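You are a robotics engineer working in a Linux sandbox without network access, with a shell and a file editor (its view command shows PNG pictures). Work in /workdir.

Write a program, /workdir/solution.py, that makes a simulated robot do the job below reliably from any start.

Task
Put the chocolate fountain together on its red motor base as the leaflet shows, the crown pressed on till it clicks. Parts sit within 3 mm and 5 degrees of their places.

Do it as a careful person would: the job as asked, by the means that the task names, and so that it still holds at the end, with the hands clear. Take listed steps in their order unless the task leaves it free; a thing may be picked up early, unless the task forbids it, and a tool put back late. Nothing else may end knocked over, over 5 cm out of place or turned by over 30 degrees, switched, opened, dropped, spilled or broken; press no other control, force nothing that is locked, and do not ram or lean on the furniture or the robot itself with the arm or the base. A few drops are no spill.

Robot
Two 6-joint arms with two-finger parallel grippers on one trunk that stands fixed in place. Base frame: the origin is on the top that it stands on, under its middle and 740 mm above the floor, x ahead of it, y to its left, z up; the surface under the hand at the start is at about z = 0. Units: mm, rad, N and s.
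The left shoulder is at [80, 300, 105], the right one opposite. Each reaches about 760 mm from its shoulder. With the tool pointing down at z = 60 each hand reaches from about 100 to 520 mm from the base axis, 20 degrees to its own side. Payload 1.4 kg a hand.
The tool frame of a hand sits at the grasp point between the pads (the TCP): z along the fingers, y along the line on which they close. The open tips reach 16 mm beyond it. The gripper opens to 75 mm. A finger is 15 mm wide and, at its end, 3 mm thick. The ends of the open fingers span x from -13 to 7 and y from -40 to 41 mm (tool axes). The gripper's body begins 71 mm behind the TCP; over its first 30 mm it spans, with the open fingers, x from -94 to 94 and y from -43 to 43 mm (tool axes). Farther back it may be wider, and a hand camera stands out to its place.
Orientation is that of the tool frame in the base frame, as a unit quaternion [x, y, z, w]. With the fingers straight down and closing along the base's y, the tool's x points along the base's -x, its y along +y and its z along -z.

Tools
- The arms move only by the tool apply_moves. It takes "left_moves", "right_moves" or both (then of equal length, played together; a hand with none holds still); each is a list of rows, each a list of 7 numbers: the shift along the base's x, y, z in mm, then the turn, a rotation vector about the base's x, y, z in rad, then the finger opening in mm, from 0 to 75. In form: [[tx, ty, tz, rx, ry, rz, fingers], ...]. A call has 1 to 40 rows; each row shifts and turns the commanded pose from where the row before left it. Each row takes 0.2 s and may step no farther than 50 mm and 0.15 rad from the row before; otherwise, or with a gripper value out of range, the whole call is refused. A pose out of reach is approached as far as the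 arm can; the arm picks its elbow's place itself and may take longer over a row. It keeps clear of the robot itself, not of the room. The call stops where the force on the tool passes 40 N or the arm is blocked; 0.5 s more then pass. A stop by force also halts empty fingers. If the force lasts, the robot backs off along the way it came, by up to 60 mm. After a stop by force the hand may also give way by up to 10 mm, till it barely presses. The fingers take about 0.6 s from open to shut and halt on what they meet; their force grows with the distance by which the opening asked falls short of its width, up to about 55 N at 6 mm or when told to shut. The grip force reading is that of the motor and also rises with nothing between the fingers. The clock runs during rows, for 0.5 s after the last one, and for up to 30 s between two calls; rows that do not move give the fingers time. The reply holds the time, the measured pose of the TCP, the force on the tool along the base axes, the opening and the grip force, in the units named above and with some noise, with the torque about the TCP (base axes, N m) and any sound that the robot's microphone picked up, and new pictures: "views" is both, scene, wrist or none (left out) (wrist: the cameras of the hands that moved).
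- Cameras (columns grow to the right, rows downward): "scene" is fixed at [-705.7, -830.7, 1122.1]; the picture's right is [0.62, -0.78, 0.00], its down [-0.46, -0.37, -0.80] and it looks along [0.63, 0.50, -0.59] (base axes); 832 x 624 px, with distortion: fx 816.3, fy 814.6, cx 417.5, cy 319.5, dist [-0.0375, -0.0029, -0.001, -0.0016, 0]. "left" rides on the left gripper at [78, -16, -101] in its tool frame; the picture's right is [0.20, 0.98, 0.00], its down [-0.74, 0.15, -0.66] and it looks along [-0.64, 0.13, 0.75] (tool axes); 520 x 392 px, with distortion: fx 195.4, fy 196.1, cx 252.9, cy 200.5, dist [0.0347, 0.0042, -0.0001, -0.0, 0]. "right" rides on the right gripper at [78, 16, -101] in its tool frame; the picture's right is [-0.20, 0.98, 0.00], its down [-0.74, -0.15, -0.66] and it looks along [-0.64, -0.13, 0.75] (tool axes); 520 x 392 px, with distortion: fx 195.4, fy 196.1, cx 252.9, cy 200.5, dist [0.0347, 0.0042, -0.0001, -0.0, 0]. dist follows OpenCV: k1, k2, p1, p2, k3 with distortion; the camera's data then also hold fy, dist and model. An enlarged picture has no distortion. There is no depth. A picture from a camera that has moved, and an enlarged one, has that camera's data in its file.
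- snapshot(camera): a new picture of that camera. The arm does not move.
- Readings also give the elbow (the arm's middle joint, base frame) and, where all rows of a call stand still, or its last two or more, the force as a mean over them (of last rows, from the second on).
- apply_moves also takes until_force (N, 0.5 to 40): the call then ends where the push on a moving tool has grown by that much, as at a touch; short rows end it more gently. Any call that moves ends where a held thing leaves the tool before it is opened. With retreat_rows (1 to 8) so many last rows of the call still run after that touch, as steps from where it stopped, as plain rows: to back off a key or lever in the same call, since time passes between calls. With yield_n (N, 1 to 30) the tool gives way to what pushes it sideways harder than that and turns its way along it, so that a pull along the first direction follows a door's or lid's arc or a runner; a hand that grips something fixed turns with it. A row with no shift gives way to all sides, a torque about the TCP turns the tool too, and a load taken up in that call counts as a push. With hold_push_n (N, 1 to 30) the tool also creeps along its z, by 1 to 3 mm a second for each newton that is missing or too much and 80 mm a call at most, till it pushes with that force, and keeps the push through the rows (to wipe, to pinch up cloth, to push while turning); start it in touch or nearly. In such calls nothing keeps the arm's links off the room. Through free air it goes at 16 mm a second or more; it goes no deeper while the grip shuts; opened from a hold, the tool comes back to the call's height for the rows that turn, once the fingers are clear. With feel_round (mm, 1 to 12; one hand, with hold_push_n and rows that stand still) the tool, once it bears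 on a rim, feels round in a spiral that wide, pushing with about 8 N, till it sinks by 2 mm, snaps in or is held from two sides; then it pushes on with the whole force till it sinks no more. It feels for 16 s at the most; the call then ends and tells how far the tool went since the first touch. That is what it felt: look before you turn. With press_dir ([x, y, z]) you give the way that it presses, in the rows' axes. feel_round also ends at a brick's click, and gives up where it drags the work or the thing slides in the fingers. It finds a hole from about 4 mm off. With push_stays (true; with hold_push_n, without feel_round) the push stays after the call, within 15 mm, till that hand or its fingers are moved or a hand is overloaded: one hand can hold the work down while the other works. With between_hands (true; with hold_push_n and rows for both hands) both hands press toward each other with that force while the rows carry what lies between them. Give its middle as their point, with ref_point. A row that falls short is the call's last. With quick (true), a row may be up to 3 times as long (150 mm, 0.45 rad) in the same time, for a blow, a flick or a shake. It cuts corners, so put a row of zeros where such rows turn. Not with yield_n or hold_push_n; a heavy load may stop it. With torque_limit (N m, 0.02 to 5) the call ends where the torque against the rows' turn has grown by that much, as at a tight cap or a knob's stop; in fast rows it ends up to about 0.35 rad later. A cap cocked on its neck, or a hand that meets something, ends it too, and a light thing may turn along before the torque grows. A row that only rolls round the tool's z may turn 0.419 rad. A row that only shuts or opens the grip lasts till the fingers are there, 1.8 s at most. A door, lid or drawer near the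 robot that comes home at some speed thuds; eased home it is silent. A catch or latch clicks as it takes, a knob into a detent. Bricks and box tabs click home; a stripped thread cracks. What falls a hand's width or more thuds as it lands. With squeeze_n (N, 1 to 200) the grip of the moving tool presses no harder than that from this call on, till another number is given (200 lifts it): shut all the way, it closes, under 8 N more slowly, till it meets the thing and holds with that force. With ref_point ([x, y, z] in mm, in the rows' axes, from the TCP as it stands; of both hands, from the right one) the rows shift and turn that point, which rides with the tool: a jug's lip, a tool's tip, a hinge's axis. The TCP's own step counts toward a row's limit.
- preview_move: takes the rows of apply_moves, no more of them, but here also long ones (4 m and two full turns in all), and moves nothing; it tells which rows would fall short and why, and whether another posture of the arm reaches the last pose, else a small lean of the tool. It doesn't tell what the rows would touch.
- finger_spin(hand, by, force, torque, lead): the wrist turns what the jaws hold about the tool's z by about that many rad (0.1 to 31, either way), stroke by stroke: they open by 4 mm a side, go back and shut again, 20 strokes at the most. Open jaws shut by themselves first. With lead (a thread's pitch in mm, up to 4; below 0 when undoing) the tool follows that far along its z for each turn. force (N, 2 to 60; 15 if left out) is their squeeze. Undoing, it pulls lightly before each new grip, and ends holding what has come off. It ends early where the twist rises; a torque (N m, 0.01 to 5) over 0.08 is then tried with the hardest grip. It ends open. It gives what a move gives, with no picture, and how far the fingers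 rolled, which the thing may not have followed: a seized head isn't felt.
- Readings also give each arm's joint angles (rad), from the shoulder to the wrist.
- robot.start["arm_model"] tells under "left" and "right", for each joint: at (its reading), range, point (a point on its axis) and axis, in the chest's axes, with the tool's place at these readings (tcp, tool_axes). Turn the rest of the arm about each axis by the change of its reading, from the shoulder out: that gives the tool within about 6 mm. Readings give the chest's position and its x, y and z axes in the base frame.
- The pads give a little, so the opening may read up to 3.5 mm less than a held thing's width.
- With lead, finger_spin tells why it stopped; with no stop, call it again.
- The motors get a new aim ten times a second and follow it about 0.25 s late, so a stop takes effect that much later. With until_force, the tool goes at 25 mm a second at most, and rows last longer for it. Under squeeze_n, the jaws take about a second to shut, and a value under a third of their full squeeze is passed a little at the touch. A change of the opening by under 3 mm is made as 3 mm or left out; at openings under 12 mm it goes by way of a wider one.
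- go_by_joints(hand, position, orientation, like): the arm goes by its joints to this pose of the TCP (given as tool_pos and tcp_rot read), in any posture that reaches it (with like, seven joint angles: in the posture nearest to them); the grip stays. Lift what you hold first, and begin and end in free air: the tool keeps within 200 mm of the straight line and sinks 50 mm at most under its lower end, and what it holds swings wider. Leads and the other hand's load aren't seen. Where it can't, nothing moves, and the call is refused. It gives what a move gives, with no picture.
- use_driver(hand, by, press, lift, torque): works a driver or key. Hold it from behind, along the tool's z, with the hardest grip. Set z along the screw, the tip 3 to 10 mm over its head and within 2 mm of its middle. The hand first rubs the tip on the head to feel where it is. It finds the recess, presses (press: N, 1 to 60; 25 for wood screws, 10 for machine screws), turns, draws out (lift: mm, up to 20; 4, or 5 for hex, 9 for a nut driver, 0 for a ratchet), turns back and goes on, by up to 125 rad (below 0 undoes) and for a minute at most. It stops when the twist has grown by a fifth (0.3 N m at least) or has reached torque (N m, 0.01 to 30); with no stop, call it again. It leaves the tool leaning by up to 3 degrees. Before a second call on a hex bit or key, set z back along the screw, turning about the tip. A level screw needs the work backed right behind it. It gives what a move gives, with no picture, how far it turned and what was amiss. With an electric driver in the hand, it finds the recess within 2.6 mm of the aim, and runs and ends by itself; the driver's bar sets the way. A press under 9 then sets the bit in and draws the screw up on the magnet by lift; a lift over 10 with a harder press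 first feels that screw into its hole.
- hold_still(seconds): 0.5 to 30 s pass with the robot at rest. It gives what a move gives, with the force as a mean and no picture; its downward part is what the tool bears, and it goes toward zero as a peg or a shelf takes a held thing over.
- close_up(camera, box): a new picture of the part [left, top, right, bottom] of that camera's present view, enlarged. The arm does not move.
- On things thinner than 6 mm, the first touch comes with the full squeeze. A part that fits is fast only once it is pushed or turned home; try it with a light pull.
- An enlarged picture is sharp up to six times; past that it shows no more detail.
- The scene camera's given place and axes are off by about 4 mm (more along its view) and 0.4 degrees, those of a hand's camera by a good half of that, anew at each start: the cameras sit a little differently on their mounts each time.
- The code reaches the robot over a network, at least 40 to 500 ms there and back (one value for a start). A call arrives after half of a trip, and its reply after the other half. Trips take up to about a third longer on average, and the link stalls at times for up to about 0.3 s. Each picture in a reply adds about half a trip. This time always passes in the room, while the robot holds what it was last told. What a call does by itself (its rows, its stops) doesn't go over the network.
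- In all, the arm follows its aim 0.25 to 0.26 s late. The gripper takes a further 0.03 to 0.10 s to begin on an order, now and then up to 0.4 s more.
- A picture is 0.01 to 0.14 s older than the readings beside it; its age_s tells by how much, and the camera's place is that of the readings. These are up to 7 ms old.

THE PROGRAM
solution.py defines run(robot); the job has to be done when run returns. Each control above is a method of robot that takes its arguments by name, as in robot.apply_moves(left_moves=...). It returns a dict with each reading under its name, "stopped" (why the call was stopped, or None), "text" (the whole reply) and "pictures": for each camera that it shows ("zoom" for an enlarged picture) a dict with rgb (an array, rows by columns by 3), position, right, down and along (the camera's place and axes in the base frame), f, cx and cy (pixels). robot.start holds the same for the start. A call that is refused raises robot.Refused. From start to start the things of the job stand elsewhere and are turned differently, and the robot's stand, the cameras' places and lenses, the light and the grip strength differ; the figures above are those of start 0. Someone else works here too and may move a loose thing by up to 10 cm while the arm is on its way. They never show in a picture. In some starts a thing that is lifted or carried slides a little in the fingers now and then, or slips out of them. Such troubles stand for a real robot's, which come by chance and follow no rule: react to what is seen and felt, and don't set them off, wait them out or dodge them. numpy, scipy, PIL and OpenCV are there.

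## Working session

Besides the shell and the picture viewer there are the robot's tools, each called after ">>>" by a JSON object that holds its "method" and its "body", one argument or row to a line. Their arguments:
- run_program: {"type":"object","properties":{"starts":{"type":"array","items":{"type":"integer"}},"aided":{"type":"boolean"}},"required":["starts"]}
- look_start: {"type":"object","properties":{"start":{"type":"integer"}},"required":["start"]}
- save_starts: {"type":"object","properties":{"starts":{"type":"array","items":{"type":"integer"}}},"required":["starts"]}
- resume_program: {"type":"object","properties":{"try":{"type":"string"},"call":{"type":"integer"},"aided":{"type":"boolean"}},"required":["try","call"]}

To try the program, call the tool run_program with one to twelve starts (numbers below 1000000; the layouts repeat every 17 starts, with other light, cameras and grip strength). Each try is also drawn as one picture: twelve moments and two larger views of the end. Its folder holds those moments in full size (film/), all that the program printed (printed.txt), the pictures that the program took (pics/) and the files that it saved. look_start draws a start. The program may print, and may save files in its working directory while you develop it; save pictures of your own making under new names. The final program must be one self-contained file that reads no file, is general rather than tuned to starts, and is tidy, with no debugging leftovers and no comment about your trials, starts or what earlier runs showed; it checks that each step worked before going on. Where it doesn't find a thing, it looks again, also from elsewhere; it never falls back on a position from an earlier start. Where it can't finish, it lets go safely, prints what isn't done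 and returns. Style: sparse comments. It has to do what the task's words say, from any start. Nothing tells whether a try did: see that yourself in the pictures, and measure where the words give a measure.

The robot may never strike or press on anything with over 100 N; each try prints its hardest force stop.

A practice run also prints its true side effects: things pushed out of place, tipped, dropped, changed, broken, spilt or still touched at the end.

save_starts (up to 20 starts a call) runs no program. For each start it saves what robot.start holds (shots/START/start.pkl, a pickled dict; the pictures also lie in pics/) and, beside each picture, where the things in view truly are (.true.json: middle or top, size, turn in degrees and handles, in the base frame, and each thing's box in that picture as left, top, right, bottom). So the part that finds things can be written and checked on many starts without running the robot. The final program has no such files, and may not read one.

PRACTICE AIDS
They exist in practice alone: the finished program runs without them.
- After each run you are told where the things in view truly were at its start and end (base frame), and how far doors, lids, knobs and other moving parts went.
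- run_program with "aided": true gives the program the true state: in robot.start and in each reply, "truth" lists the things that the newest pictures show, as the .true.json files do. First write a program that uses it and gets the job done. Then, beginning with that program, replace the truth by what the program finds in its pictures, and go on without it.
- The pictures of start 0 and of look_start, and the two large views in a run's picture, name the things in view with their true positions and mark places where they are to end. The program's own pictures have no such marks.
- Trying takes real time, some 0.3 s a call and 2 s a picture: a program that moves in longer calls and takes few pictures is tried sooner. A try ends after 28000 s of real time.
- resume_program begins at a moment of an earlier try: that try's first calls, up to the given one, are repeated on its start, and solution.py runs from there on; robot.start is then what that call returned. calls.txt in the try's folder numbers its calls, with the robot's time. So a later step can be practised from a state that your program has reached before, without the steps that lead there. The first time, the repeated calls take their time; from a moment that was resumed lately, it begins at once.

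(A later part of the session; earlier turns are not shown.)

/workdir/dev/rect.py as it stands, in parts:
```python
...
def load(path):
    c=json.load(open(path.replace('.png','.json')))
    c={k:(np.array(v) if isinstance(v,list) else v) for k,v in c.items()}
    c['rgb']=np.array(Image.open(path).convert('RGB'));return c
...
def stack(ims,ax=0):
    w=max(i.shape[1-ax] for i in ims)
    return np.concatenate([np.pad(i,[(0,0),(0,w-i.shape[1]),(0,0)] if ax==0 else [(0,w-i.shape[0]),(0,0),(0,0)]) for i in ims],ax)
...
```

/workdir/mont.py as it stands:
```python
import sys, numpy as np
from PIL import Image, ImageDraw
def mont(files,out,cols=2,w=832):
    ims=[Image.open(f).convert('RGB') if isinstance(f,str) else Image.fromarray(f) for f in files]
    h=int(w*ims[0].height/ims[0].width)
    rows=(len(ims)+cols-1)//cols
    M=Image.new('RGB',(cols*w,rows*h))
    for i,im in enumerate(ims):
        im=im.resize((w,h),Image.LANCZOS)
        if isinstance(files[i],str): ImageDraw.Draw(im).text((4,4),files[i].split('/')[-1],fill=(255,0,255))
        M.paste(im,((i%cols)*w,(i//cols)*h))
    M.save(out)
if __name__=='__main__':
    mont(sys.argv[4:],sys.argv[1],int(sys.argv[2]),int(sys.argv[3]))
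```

View /workdir/pics/a.png

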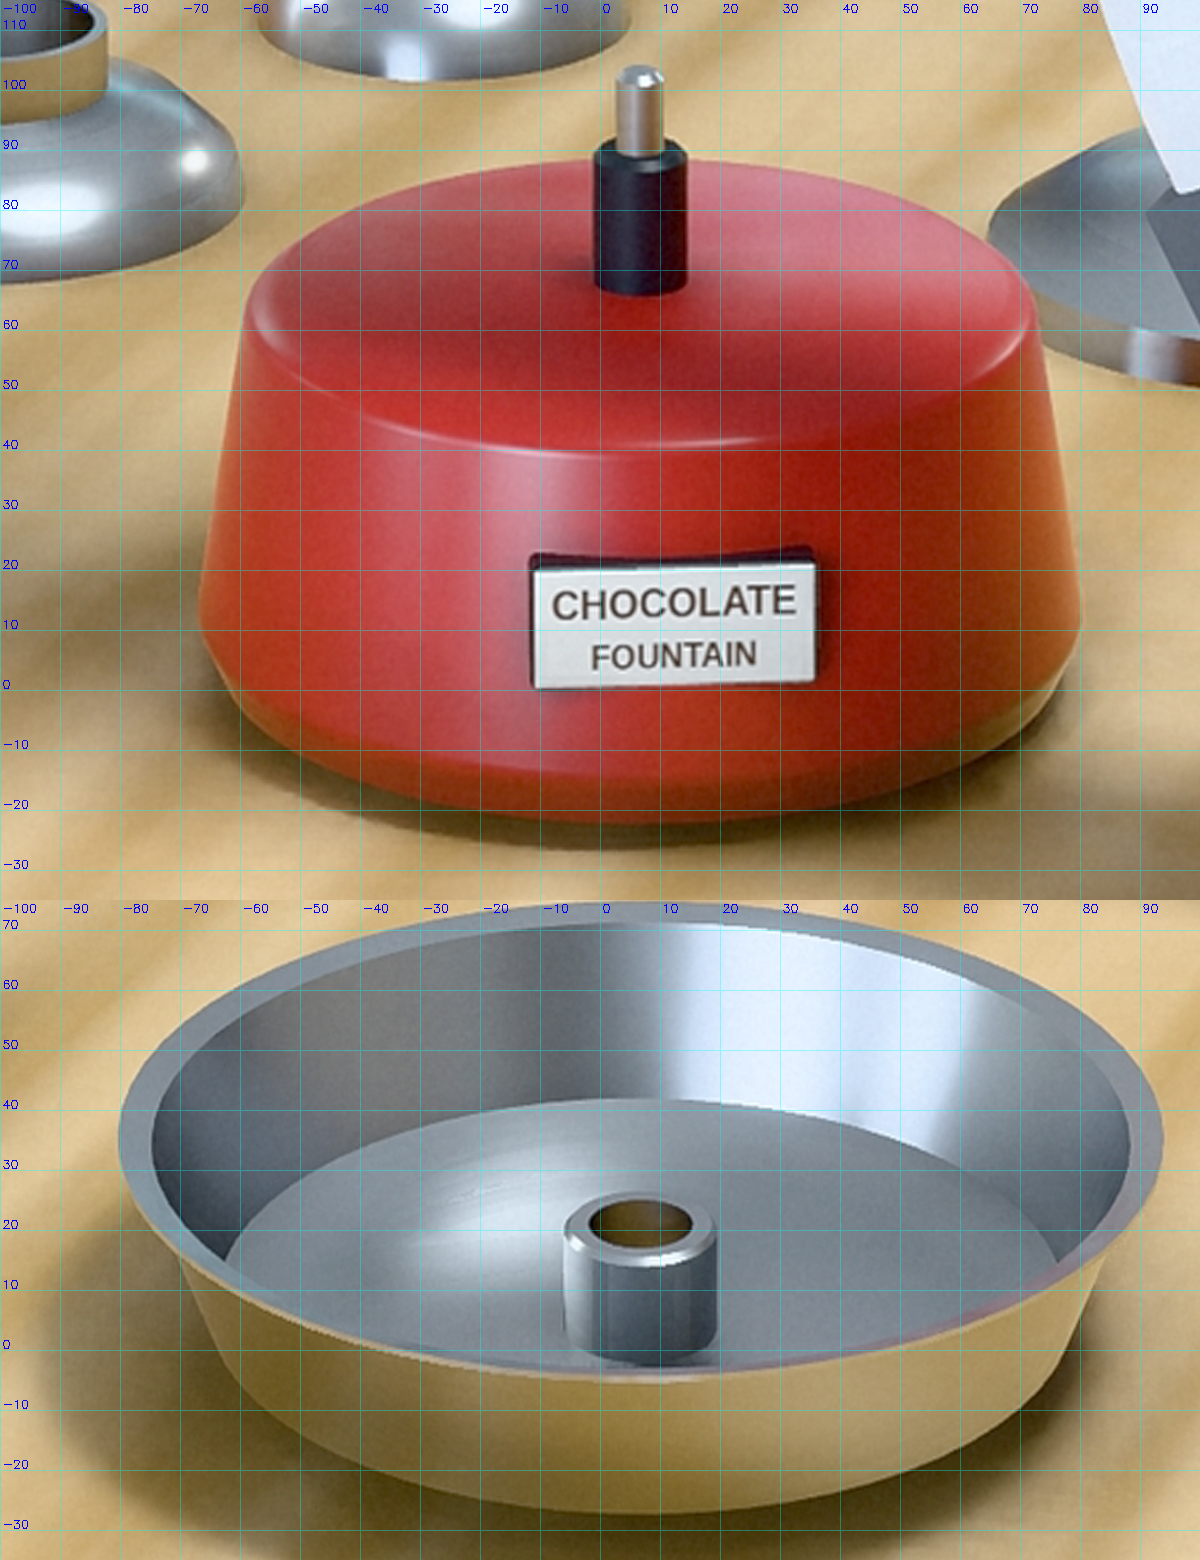

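View /workdir/pics/b.png

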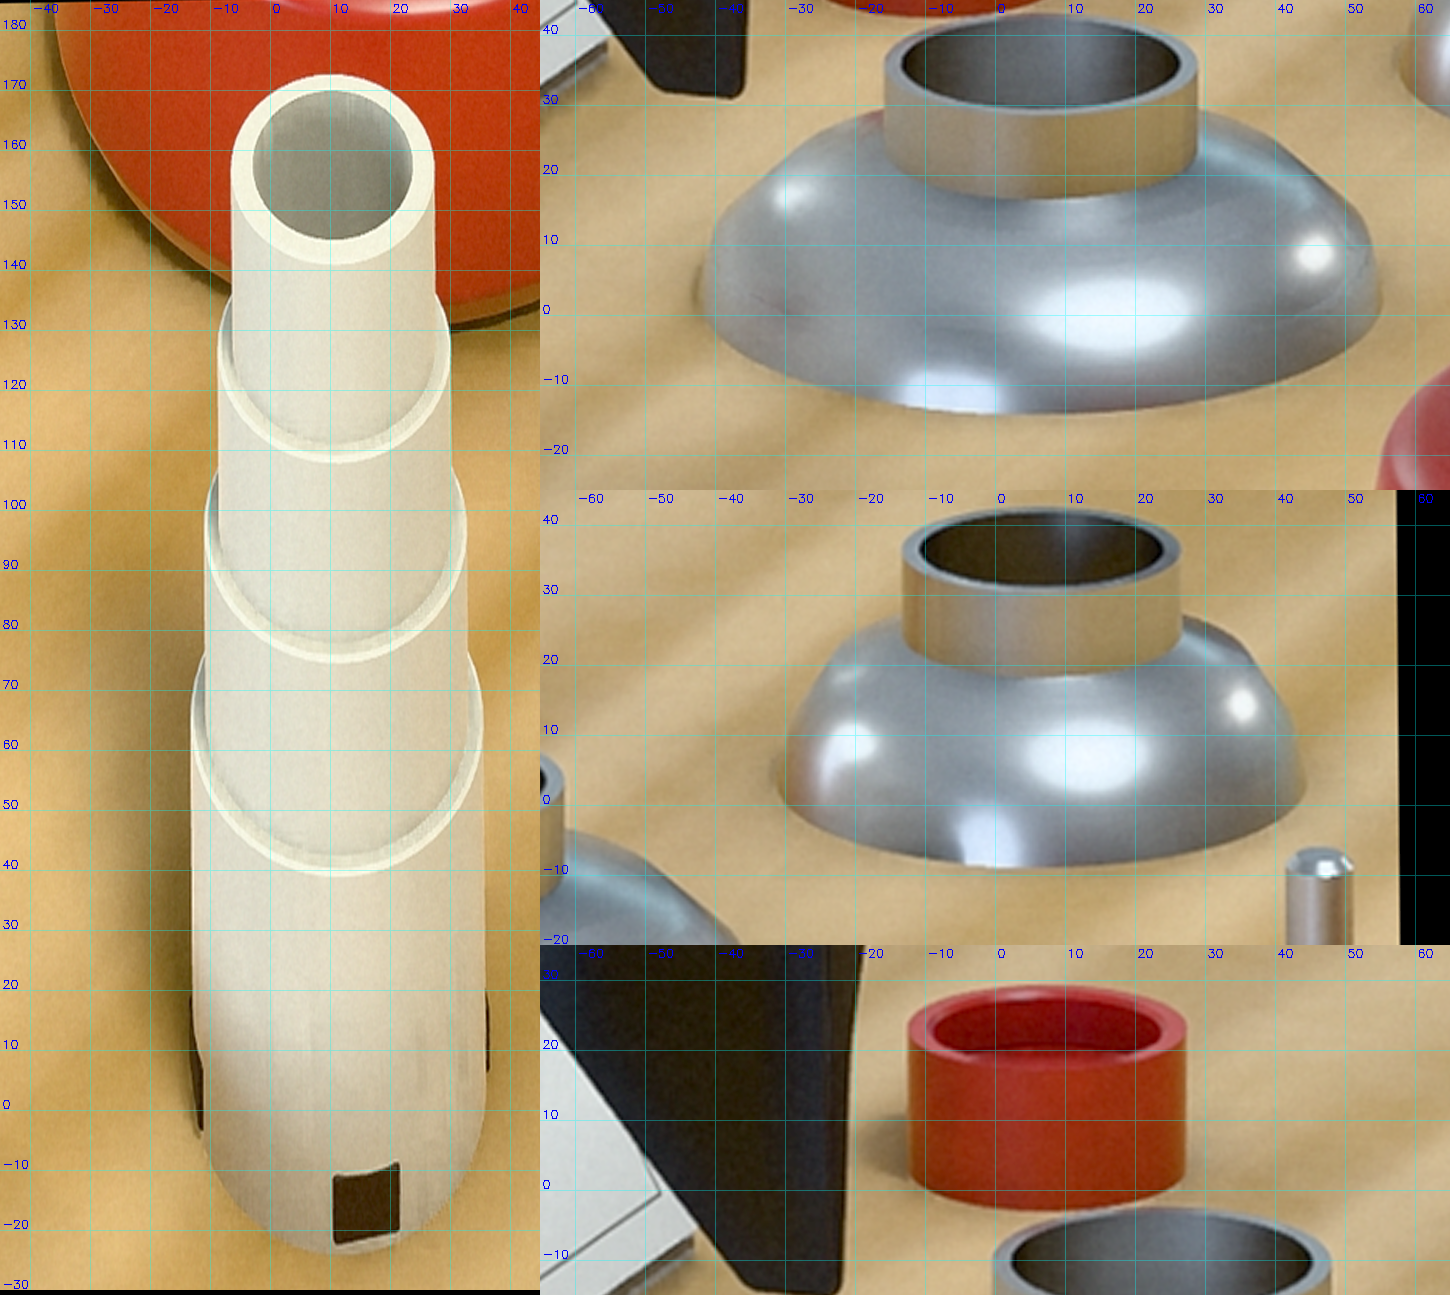

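```bash
cd /workdir; mkdir -p src; cat > src/a_base.py <<'EOF'
"""Assembles the chocolate fountain: basin, tower, three tiers, auger, crown."""
import cv2
import numpy as np
from scipy.spatial.transform import Rotation

EX, EY, UP = np.eye(3)
FLIP = np.diag([-1.0, 1.0, -1.0])
RNG = np.random.default_rng(0)
norm = np.linalg.norm
rad = np.radians


class Trouble(Exception):
    """A step did not work out."""


def unit(v):
    return v / np.maximum(norm(v, axis=-1, keepdims=True), 1e-12)


def rot(w):
    w = np.asarray(w, float)
    return Rotation.from_rotvec(w.reshape(-1, 3)).as_matrix().reshape(w.shape[:-1] + (3, 3))


def rotvec(R):
    return Rotation.from_matrix(R).as_rotvec()


def about(axis, angle):
    return rot(np.multiply.outer(angle, axis))


def apply(R, v):
    return np.einsum("...ij,...j->...i", R, v)


def swing(a, b):
    """Rotation vector of the shortest turn from direction a to direction b."""
    c = np.cross(a, b)
    return unit(c) * np.arctan2(norm(c), a @ b)


def level(v):
    return np.asarray(v, float) * [1, 1, 0]


def hand_rotation(heading, tilt):
    """Tool axes with the fingers leaning from straight down towards a heading."""
    return about(UP, heading) @ about(EY, -np.asarray(tilt)) @ FLIP


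EOF
cat > src/c_kin.py <<'EOF'
class Chain:
    """Kinematics of one arm; angles count from upper arm upright, forearm ahead, fingers down."""
    UPPER = np.array([0, 0, 264.0])
    FORE = np.array([245.0, 0, 60])
    WRIST = np.array([0, 0, -74.0])
    TOOL = np.array([44.0, 0, 166.3])
    SHOULDER = np.array([20.0, 0, 105])
    ZERO = np.array([0, 0, 1, 1, 1, 0]) * np.pi / 2
    USED = [0, 1, 3, 4, 5, 6]

    def __init__(self, model):
        self.foot = level(model["point"][0])
        s = np.sign(model["axis"][0][2])
        self.sign = np.array([s, 1, 1, 1, -s, -s])
        ends = np.array([self.angles(e) for e in np.array(model["range"]).T])
        self.low, self.high = ends.min(0), ends.max(0)

    def angles(self, reading):
        return self.sign * (np.asarray(reading)[self.USED] - self.ZERO)

    def links(self, q):
        """Shoulder, elbow, wrist, roll centre, TCP and the tool's axes."""
        q = np.asarray(q)
        R = about(UP, q[..., 0])
        points = [self.foot + R @ self.SHOULDER]
        for i, link in enumerate((self.UPPER, self.FORE, self.WRIST)):
            R = R @ about(EY, q[..., i + 1])
            points.append(points[-1] + R @ link)
        R = R @ about(EX, q[..., 4]) @ about(UP, q[..., 5]) @ FLIP
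        return points + [points[-1] + R @ self.TOOL, R]

    def forward(self, q):
        return self.links(q)[-2:]

    def inverse(self, p, R):
        """Joint angles for TCP poses, and how far they stay from the joints' and the reach's limits."""
        w = p - R @ self.TOOL - self.foot
        yaw = np.arctan2(w[..., 1], w[..., 0])
        M = about(UP, -yaw) @ R @ FLIP
        pitch = np.arctan2(M[..., 0, 2], M[..., 2, 2])
        out = np.hypot(w[..., 0], w[..., 1])
        x = out - self.SHOULDER[0] - self.WRIST[2] * np.sin(pitch)
        z = w[..., 2] - self.SHOULDER[2] - self.WRIST[2] * np.cos(pitch)
        a, b, d = norm(self.UPPER), norm(self.FORE), np.hypot(x, z)
        bend = np.arccos(np.clip((d * d - a * a - b * b) / (2 * a * b), -1, 1))
        q2 = np.arctan2(x, z) - np.arctan2(b * np.sin(bend), a + b * np.cos(bend))
        q3 = bend - np.arctan2(self.FORE[0], self.FORE[2])
        q = np.stack([yaw, q2, q3, pitch - q2 - q3, -np.arcsin(np.clip(M[..., 1, 2], -1, 1)),
                      np.arctan2(M[..., 1, 0], M[..., 1, 1])], -1)
        room = np.minimum(q - self.low, self.high - q).min(-1)
        return q, np.minimum.reduce([room, (bend - 0.4) / 2, (out - 60) / 200])


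EOF
cat > dev/load.py <<'EOF'
import glob,os
def lib(pattern='[a-y]_*.py'):
    g={'__name__':'lib'}
    for f in sorted(glob.glob('/workdir/src/'+pattern)):
        exec(compile(open(f).read(),f,'exec'),g)
    return g
EOF
cat > solution.py <<'EOF'
import sys,pickle
sys.path.insert(0,'/workdir/dev')
from load import lib
globals().update({k:v for k,v in lib('[ac]_*.py').items() if k[:2]!='__'})
def proj(c, p):
    d=np.array(p)-c['position']
    x,y,z=d@c['right'],d@c['down'],d@c['along']
    return c['cx']+c['f']*x/z, c['cy']+c['f']*y/z
def run(robot):
    np.set_printoptions(precision=3,suppress=True,linewidth=150)
    S=robot.start; log=[]
    T={t['name']:t for t in S['truth']}
    ch={s:Chain(S['arm_model'][s]) for s in ('left','right')}
    q={s:ch[s].inverse(np.array(S[s+'_tool_pos']),Rotation.from_quat(S[s+'_tcp_rot']).as_matrix())[0] for s in ch}
    print(q, ch['left'].angles(S['left_joint angles']), ch['right'].angles(S['right_joint angles']))
    def goq(s,q1,op=75,views='wrist'):
        n=int(np.abs(q1-q[s]).max()/.06)+3
        P,R=ch[s].forward(np.linspace(q[s],q1,n+1))
        rows=np.c_[np.diff(P,axis=0),rotvec(R[1:]@R[:-1].transpose(0,2,1)),np.full(n,op)]
        for i in range(0,n,40):
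            r=robot.apply_moves(**{s+'_moves':rows[i:i+40].tolist()})
            if r['stopped']: print(r['stopped'])
        q[s]=q1; return r
    def go(s,p,R,op=75):
        q1,m=ch[s].inverse(np.array(p,float),R)
        if m<.03: return None
        return goq(s,q1,op)
    def zoom(cam,c,p,w,W,H):
        u,v=proj(c,p); u=np.clip(u,w,W-w); v=np.clip(v,w*.75,H-w*.75)
        return robot.close_up(camera=cam,box=[int(u-w),int(v-w*.75),int(u+w),int(v+w*.75)])['pictures']['zoom']
    sc=S['pictures']['scene']
    for s in ch:
        p,R=ch[s].forward(q[s]); go(s,p+[0,0,40],R)
        go(s,ch[s].foot+[300,0,250],hand_rotation(0,.6))
    for s in ch:
        for h in (-.9,-.3,.3,.9):
            for r_,z,t in ((300,230,.35),(220,300,.7)):
                if h*ch[s].foot[1]<-200 and r_>250: r_=250
                r=go(s,ch[s].foot+[r_*np.cos(h),r_*np.sin(h),z],hand_rotation(h,t))
                if r: log.append(dict(kind='survey',side=s,r=r,pic=robot.snapshot(camera=s)['pictures'][s]))
        for n,t in T.items():
            if 'fountain' not in n or 'leaflet' in n: continue
            c=np.array(t['centre']); d=level(c-ch[s].foot)
            if norm(d)>520 or norm(d)<200: continue
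            h=np.arctan2(d[1],d[0]); z=t['foot_top_z'][1]
            hi=level(c)-unit(d)*30+UP*260
            if not go(s,hi,hand_rotation(h,.7)): continue
            for dz,dh,tilt in ((110,-.4,.5),(70,.4,.35)):
                r=go(s,level(c)+UP*(z+dz),hand_rotation(h+dh,tilt))
                if not r: continue
                pic=robot.snapshot(camera=s)['pictures'][s]
                w=np.clip(.75*max(t['size'])*pic['f']/((c-pic['position'])@pic['along'])*1.3+22,44,255)
                log.append(dict(kind=n,side=s,r=r,pic=pic,zoom=zoom(s,pic,c,w,520,392)))
            go(s,hi,hand_rotation(h,.7))
        go(s,ch[s].foot+[300,0,250],hand_rotation(0,.6))
        go(s,ch[s].foot+[250,0,100],hand_rotation(0,0)) if 0 else None
        for op in (0,25,50,75):
            r=goq(s,q[s],op); r=goq(s,q[s],op)
            pic=robot.snapshot(camera=s)['pictures'][s]
            log.append(dict(kind='fingers',side=s,r=r,pic=pic,zoom=robot.close_up(camera=s,box=[170,120,340,248])['pictures']['zoom']))
        for h,t in ((.35,0),(-1.2,0)):
            r=go(s,ch[s].foot+[230,0,160],hand_rotation(h,t),40)
            if r: log.append(dict(kind='hand',side=s,r=r,zoom=zoom('scene',sc,ch[s].foot+[230,0,240],110,832,624)))
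        go(s,ch[s].foot+[300,0,250],hand_rotation(0,.6))
        go(s,ch[s].foot+[100,np.sign(ch[s].foot[1])*280,250],hand_rotation(1.2*np.sign(ch[s].foot[1]),.6))
    pickle.dump(dict(start=S,log=log),open('log.pkl','wb'))
    print(len(log))
EOF
```

```text
(no output)
```

>>> {"method": "run_program", "body": {
  "starts": [14,3,7],
  "aided": true
}}

```text
start 14: the program ran to its end; ended at 265 s after 154 calls; force stops 0; side effects: none; picture: runs/006_start14/film.png
truly, at the start (base frame, mm): fountain motor base middle [239.0, 235.0, 51.0], turned -157.0 degrees; fountain basin middle [196.0, 520.0, 19.0], turned -5.0 degrees; fountain tower middle [455.0, 302.0, 77.0], turned -162.0 degrees; large fountain tier middle [182.0, 18.0, 17.0], turned -27.0 degrees; medium fountain tier middle [431.0, 54.0, 17.0], turned -161.0 degrees; small fountain tier middle [384.0, -72.0, 17.0], turned -80.0 degrees; fountain auger middle [360.0, 516.0, 11.0], turned 3.0 degrees; fountain crown middle [502.0, -72.0, 10.0], turned -101.0 degrees; black filter foam middle [425.0, -285.0, 45.0], turned -90.0 degrees; blue filter foam middle [425.0, -375.0, 45.0], turned -90.0 degrees; filter grid middle [285.0, -311.0, 50.0], turned -90.0 degrees; filter grid middle [285.0, -266.0, 50.0], turned -90.0 degrees; filter impeller middle [285.0, -359.0, 27.0], turned -90.0 degrees; drip stand middle [285.0, -315.0, 13.0], turned -90.0 degrees; carbon cartridge middle [425.0, -460.0, 45.0], turned -90.0 degrees; chocolate fountain leaflet middle [625.0, 193.0, 133.0], turned -90.0 degrees
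truly, at the end (base frame, mm): fountain motor base middle [239.0, 235.0, 51.0], turned -157.0 degrees; fountain basin middle [196.0, 520.0, 19.0], turned -5.0 degrees; fountain tower middle [455.0, 302.0, 77.0], turned -162.0 degrees; large fountain tier middle [182.0, 18.0, 17.0], turned -27.0 degrees; medium fountain tier middle [431.0, 54.0, 17.0], turned -161.0 degrees; small fountain tier middle [384.0, -72.0, 17.0], turned -80.0 degrees; fountain auger middle [360.0, 516.0, 11.0], turned 3.0 degrees; fountain crown middle [502.0, -72.0, 10.0], turned -101.0 degrees; filter case middle [285.0, -540.0, 60.0], turned -90.0 degrees; filter impeller middle [285.0, -359.0, 27.0], turned -90.0 degrees; carbon cartridge middle [425.0, -460.0, 45.0], turned -90.0 degrees; filter grid middle [285.0, -311.0, 50.0], turned -90.0 degrees; filter lid middle [425.0, -655.0, 28.0], turned -90.0 degrees; drip stand middle [285.0, -315.0, 13.0], turned -90.0 degrees; filter grid middle [285.0, -266.0, 50.0], turned -90.0 degrees; blue filter foam middle [425.0, -375.0, 45.0], turned -90.0 degrees
{'left': array([-0.01 ,  0.436, -0.221, -0.213, -0.01 ,  0.01 ]), 'right': array([ 0.009,  0.456, -0.285, -0.157,  0.012, -0.013])} [-0.01   0.436 -0.222 -0.213 -0.011  0.01 ] [ 0.009  0.456 -0.283 -0.159  0.012 -0.012]
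46

start 3: the program ran to its end; ended at 238 s after 138 calls; force stops 0; side effects: none; picture: runs/006_start3/film.png
truly, at the start (base frame, mm): fountain motor base middle [211.0, 12.0, 51.0], turned 1.0 degrees; fountain basin middle [227.0, 270.0, 19.0], turned -90.0 degrees; fountain tower middle [413.0, -91.0, 77.0], turned -48.0 degrees; large fountain tier middle [159.0, -162.0, 17.0], turned -151.0 degrees; medium fountain tier middle [291.0, -350.0, 17.0], turned 37.0 degrees; small fountain tier middle [507.0, -297.0, 17.0], turned -107.0 degrees; fountain auger middle [441.0, 290.0, 11.0], turned -11.0 degrees; fountain crown middle [408.0, -361.0, 10.0], turned -14.0 degrees; black filter foam middle [425.0, -485.0, 45.0], turned -90.0 degrees; filter grid middle [285.0, -466.0, 50.0], turned -90.0 degrees; filter grid middle [285.0, -511.0, 50.0], turned -90.0 degrees; drip stand middle [285.0, -515.0, 13.0], turned -90.0 degrees; blue filter foam middle [425.0, -575.0, 45.0], turned -90.0 degrees; filter impeller middle [285.0, -559.0, 27.0], turned -90.0 degrees; chocolate fountain leaflet middle [622.0, 50.0, 133.0], turned -86.0 degrees; carbon cartridge middle [425.0, -660.0, 45.0], turned -90.0 degrees
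truly, at the end (base frame, mm): fountain motor base middle [211.0, 12.0, 51.0], turned 1.0 degrees; fountain basin middle [227.0, 270.0, 19.0], turned -90.0 degrees; fountain tower middle [413.0, -91.0, 77.0], turned -48.0 degrees; large fountain tier middle [159.0, -162.0, 17.0], turned -151.0 degrees; medium fountain tier middle [291.0, -350.0, 17.0], turned 37.0 degrees; small fountain tier middle [507.0, -297.0, 17.0], turned -107.0 degrees; fountain auger middle [441.0, 290.0, 11.0], turned -11.0 degrees; fountain crown middle [408.0, -361.0, 10.0], turned -14.0 degrees; filter grid middle [285.0, -511.0, 50.0], turned -90.0 degrees; filter impeller middle [285.0, -559.0, 27.0], turned -90.0 degrees; filter grid middle [285.0, -466.0, 50.0], turned -90.0 degrees; drip stand middle [285.0, -515.0, 13.0], turned -90.0 degrees; filter case middle [285.0, -740.0, 60.0], turned -90.0 degrees; blue filter foam middle [425.0, -575.0, 45.0], turned -90.0 degrees; carbon cartridge middle [425.0, -660.0, 45.0], turned -90.0 degrees; black filter foam middle [425.0, -485.0, 45.0], turned -90.0 degrees
{'left': array([-0.01 ,  0.439, -0.251, -0.18 , -0.012,  0.012]), 'right': array([ 0.008,  0.456, -0.293, -0.131,  0.008, -0.012])} [-0.01   0.438 -0.252 -0.18  -0.012  0.012] [ 0.007  0.456 -0.292 -0.133  0.011 -0.01 ]
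42

start 7: the program ran to its end; ended at 220 s after 143 calls; force stops 0; side effects: none; picture: runs/006_start7/film.png
truly, at the start (base frame, mm): fountain motor base middle [320.0, -100.0, 51.0], turned -92.0 degrees; fountain basin middle [220.0, 108.0, 19.0], turned 25.0 degrees; fountain tower middle [302.0, -410.0, 77.0], turned -2.0 degrees; large fountain tier middle [377.0, -266.0, 17.0], turned 7.0 degrees; medium fountain tier middle [216.0, -299.0, 17.0], turned -5.0 degrees; small fountain tier middle [561.0, -336.0, 17.0], turned -58.0 degrees; fountain auger middle [455.0, 131.0, 11.0], turned 1.0 degrees; fountain crown middle [467.0, -135.0, 10.0], turned 13.0 degrees; black filter foam middle [425.0, -585.0, 45.0], turned -90.0 degrees; chocolate fountain leaflet middle [618.0, -23.0, 133.0], turned -87.0 degrees; drip stand middle [285.0, -615.0, 13.0], turned -90.0 degrees; blue filter foam middle [425.0, -675.0, 45.0], turned -90.0 degrees
truly, at the end (base frame, mm): fountain motor base middle [320.0, -100.0, 51.0], turned -92.0 degrees; fountain basin middle [220.0, 108.0, 19.0], turned 25.0 degrees; fountain tower middle [302.0, -410.0, 77.0], turned -2.0 degrees; large fountain tier middle [377.0, -266.0, 17.0], turned 7.0 degrees; medium fountain tier middle [216.0, -299.0, 17.0], turned -5.0 degrees; small fountain tier middle [561.0, -336.0, 17.0], turned -58.0 degrees; fountain auger middle [455.0, 131.0, 11.0], turned 1.0 degrees; fountain crown middle [467.0, -135.0, 10.0], turned 13.0 degrees; filter grid middle [285.0, -611.0, 50.0], turned -90.0 degrees; filter grid middle [285.0, -566.0, 50.0], turned -90.0 degrees; filter impeller middle [285.0, -659.0, 27.0], turned -90.0 degrees; drip stand middle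 [285.0, -615.0, 13.0], turned -90.0 degrees; black filter foam middle [425.0, -585.0, 45.0], turned -90.0 degrees; blue filter foam middle [425.0, -675.0, 45.0], turned -90.0 degrees; filter case middle [285.0, -840.0, 60.0], turned -90.0 degrees; carbon cartridge middle [425.0, -760.0, 45.0], turned -90.0 degrees
{'left': array([-0.01 ,  0.438, -0.252, -0.181, -0.008,  0.014]), 'right': array([ 0.01 ,  0.454, -0.315, -0.115,  0.012, -0.01 ])} [-0.01   0.44  -0.253 -0.18  -0.009  0.014] [ 0.01   0.454 -0.314 -0.115  0.012 -0.01 ]
43
```

```bash
cd /workdir; cat > dev/v1.py <<'EOF'
import pickle,sys,numpy as np
sys.path.insert(0,'/workdir');sys.path.insert(0,'/workdir/dev')
from mont import mont
D=pickle.load(open('runs/006_start14/log.pkl','rb'))
L=D['log']
mont([e['zoom']['rgb'] for e in L if 'fountain' in e['kind'] and e['side']=='left'][:12],'pics/a.png',4,416)
mont([e['zoom']['rgb'] for e in L if e['kind']=='hand'][:2]+[e['pic']['rgb'] for e in L if e['kind']=='fingers'][0:3:2],'pics/b.png',2,800)
mont([e['pic']['rgb'] for e in L if e['kind']=='survey'][:16],'pics/c.png',4,416)
EOF
python dev/v1.py
```

```text
(no output)
```

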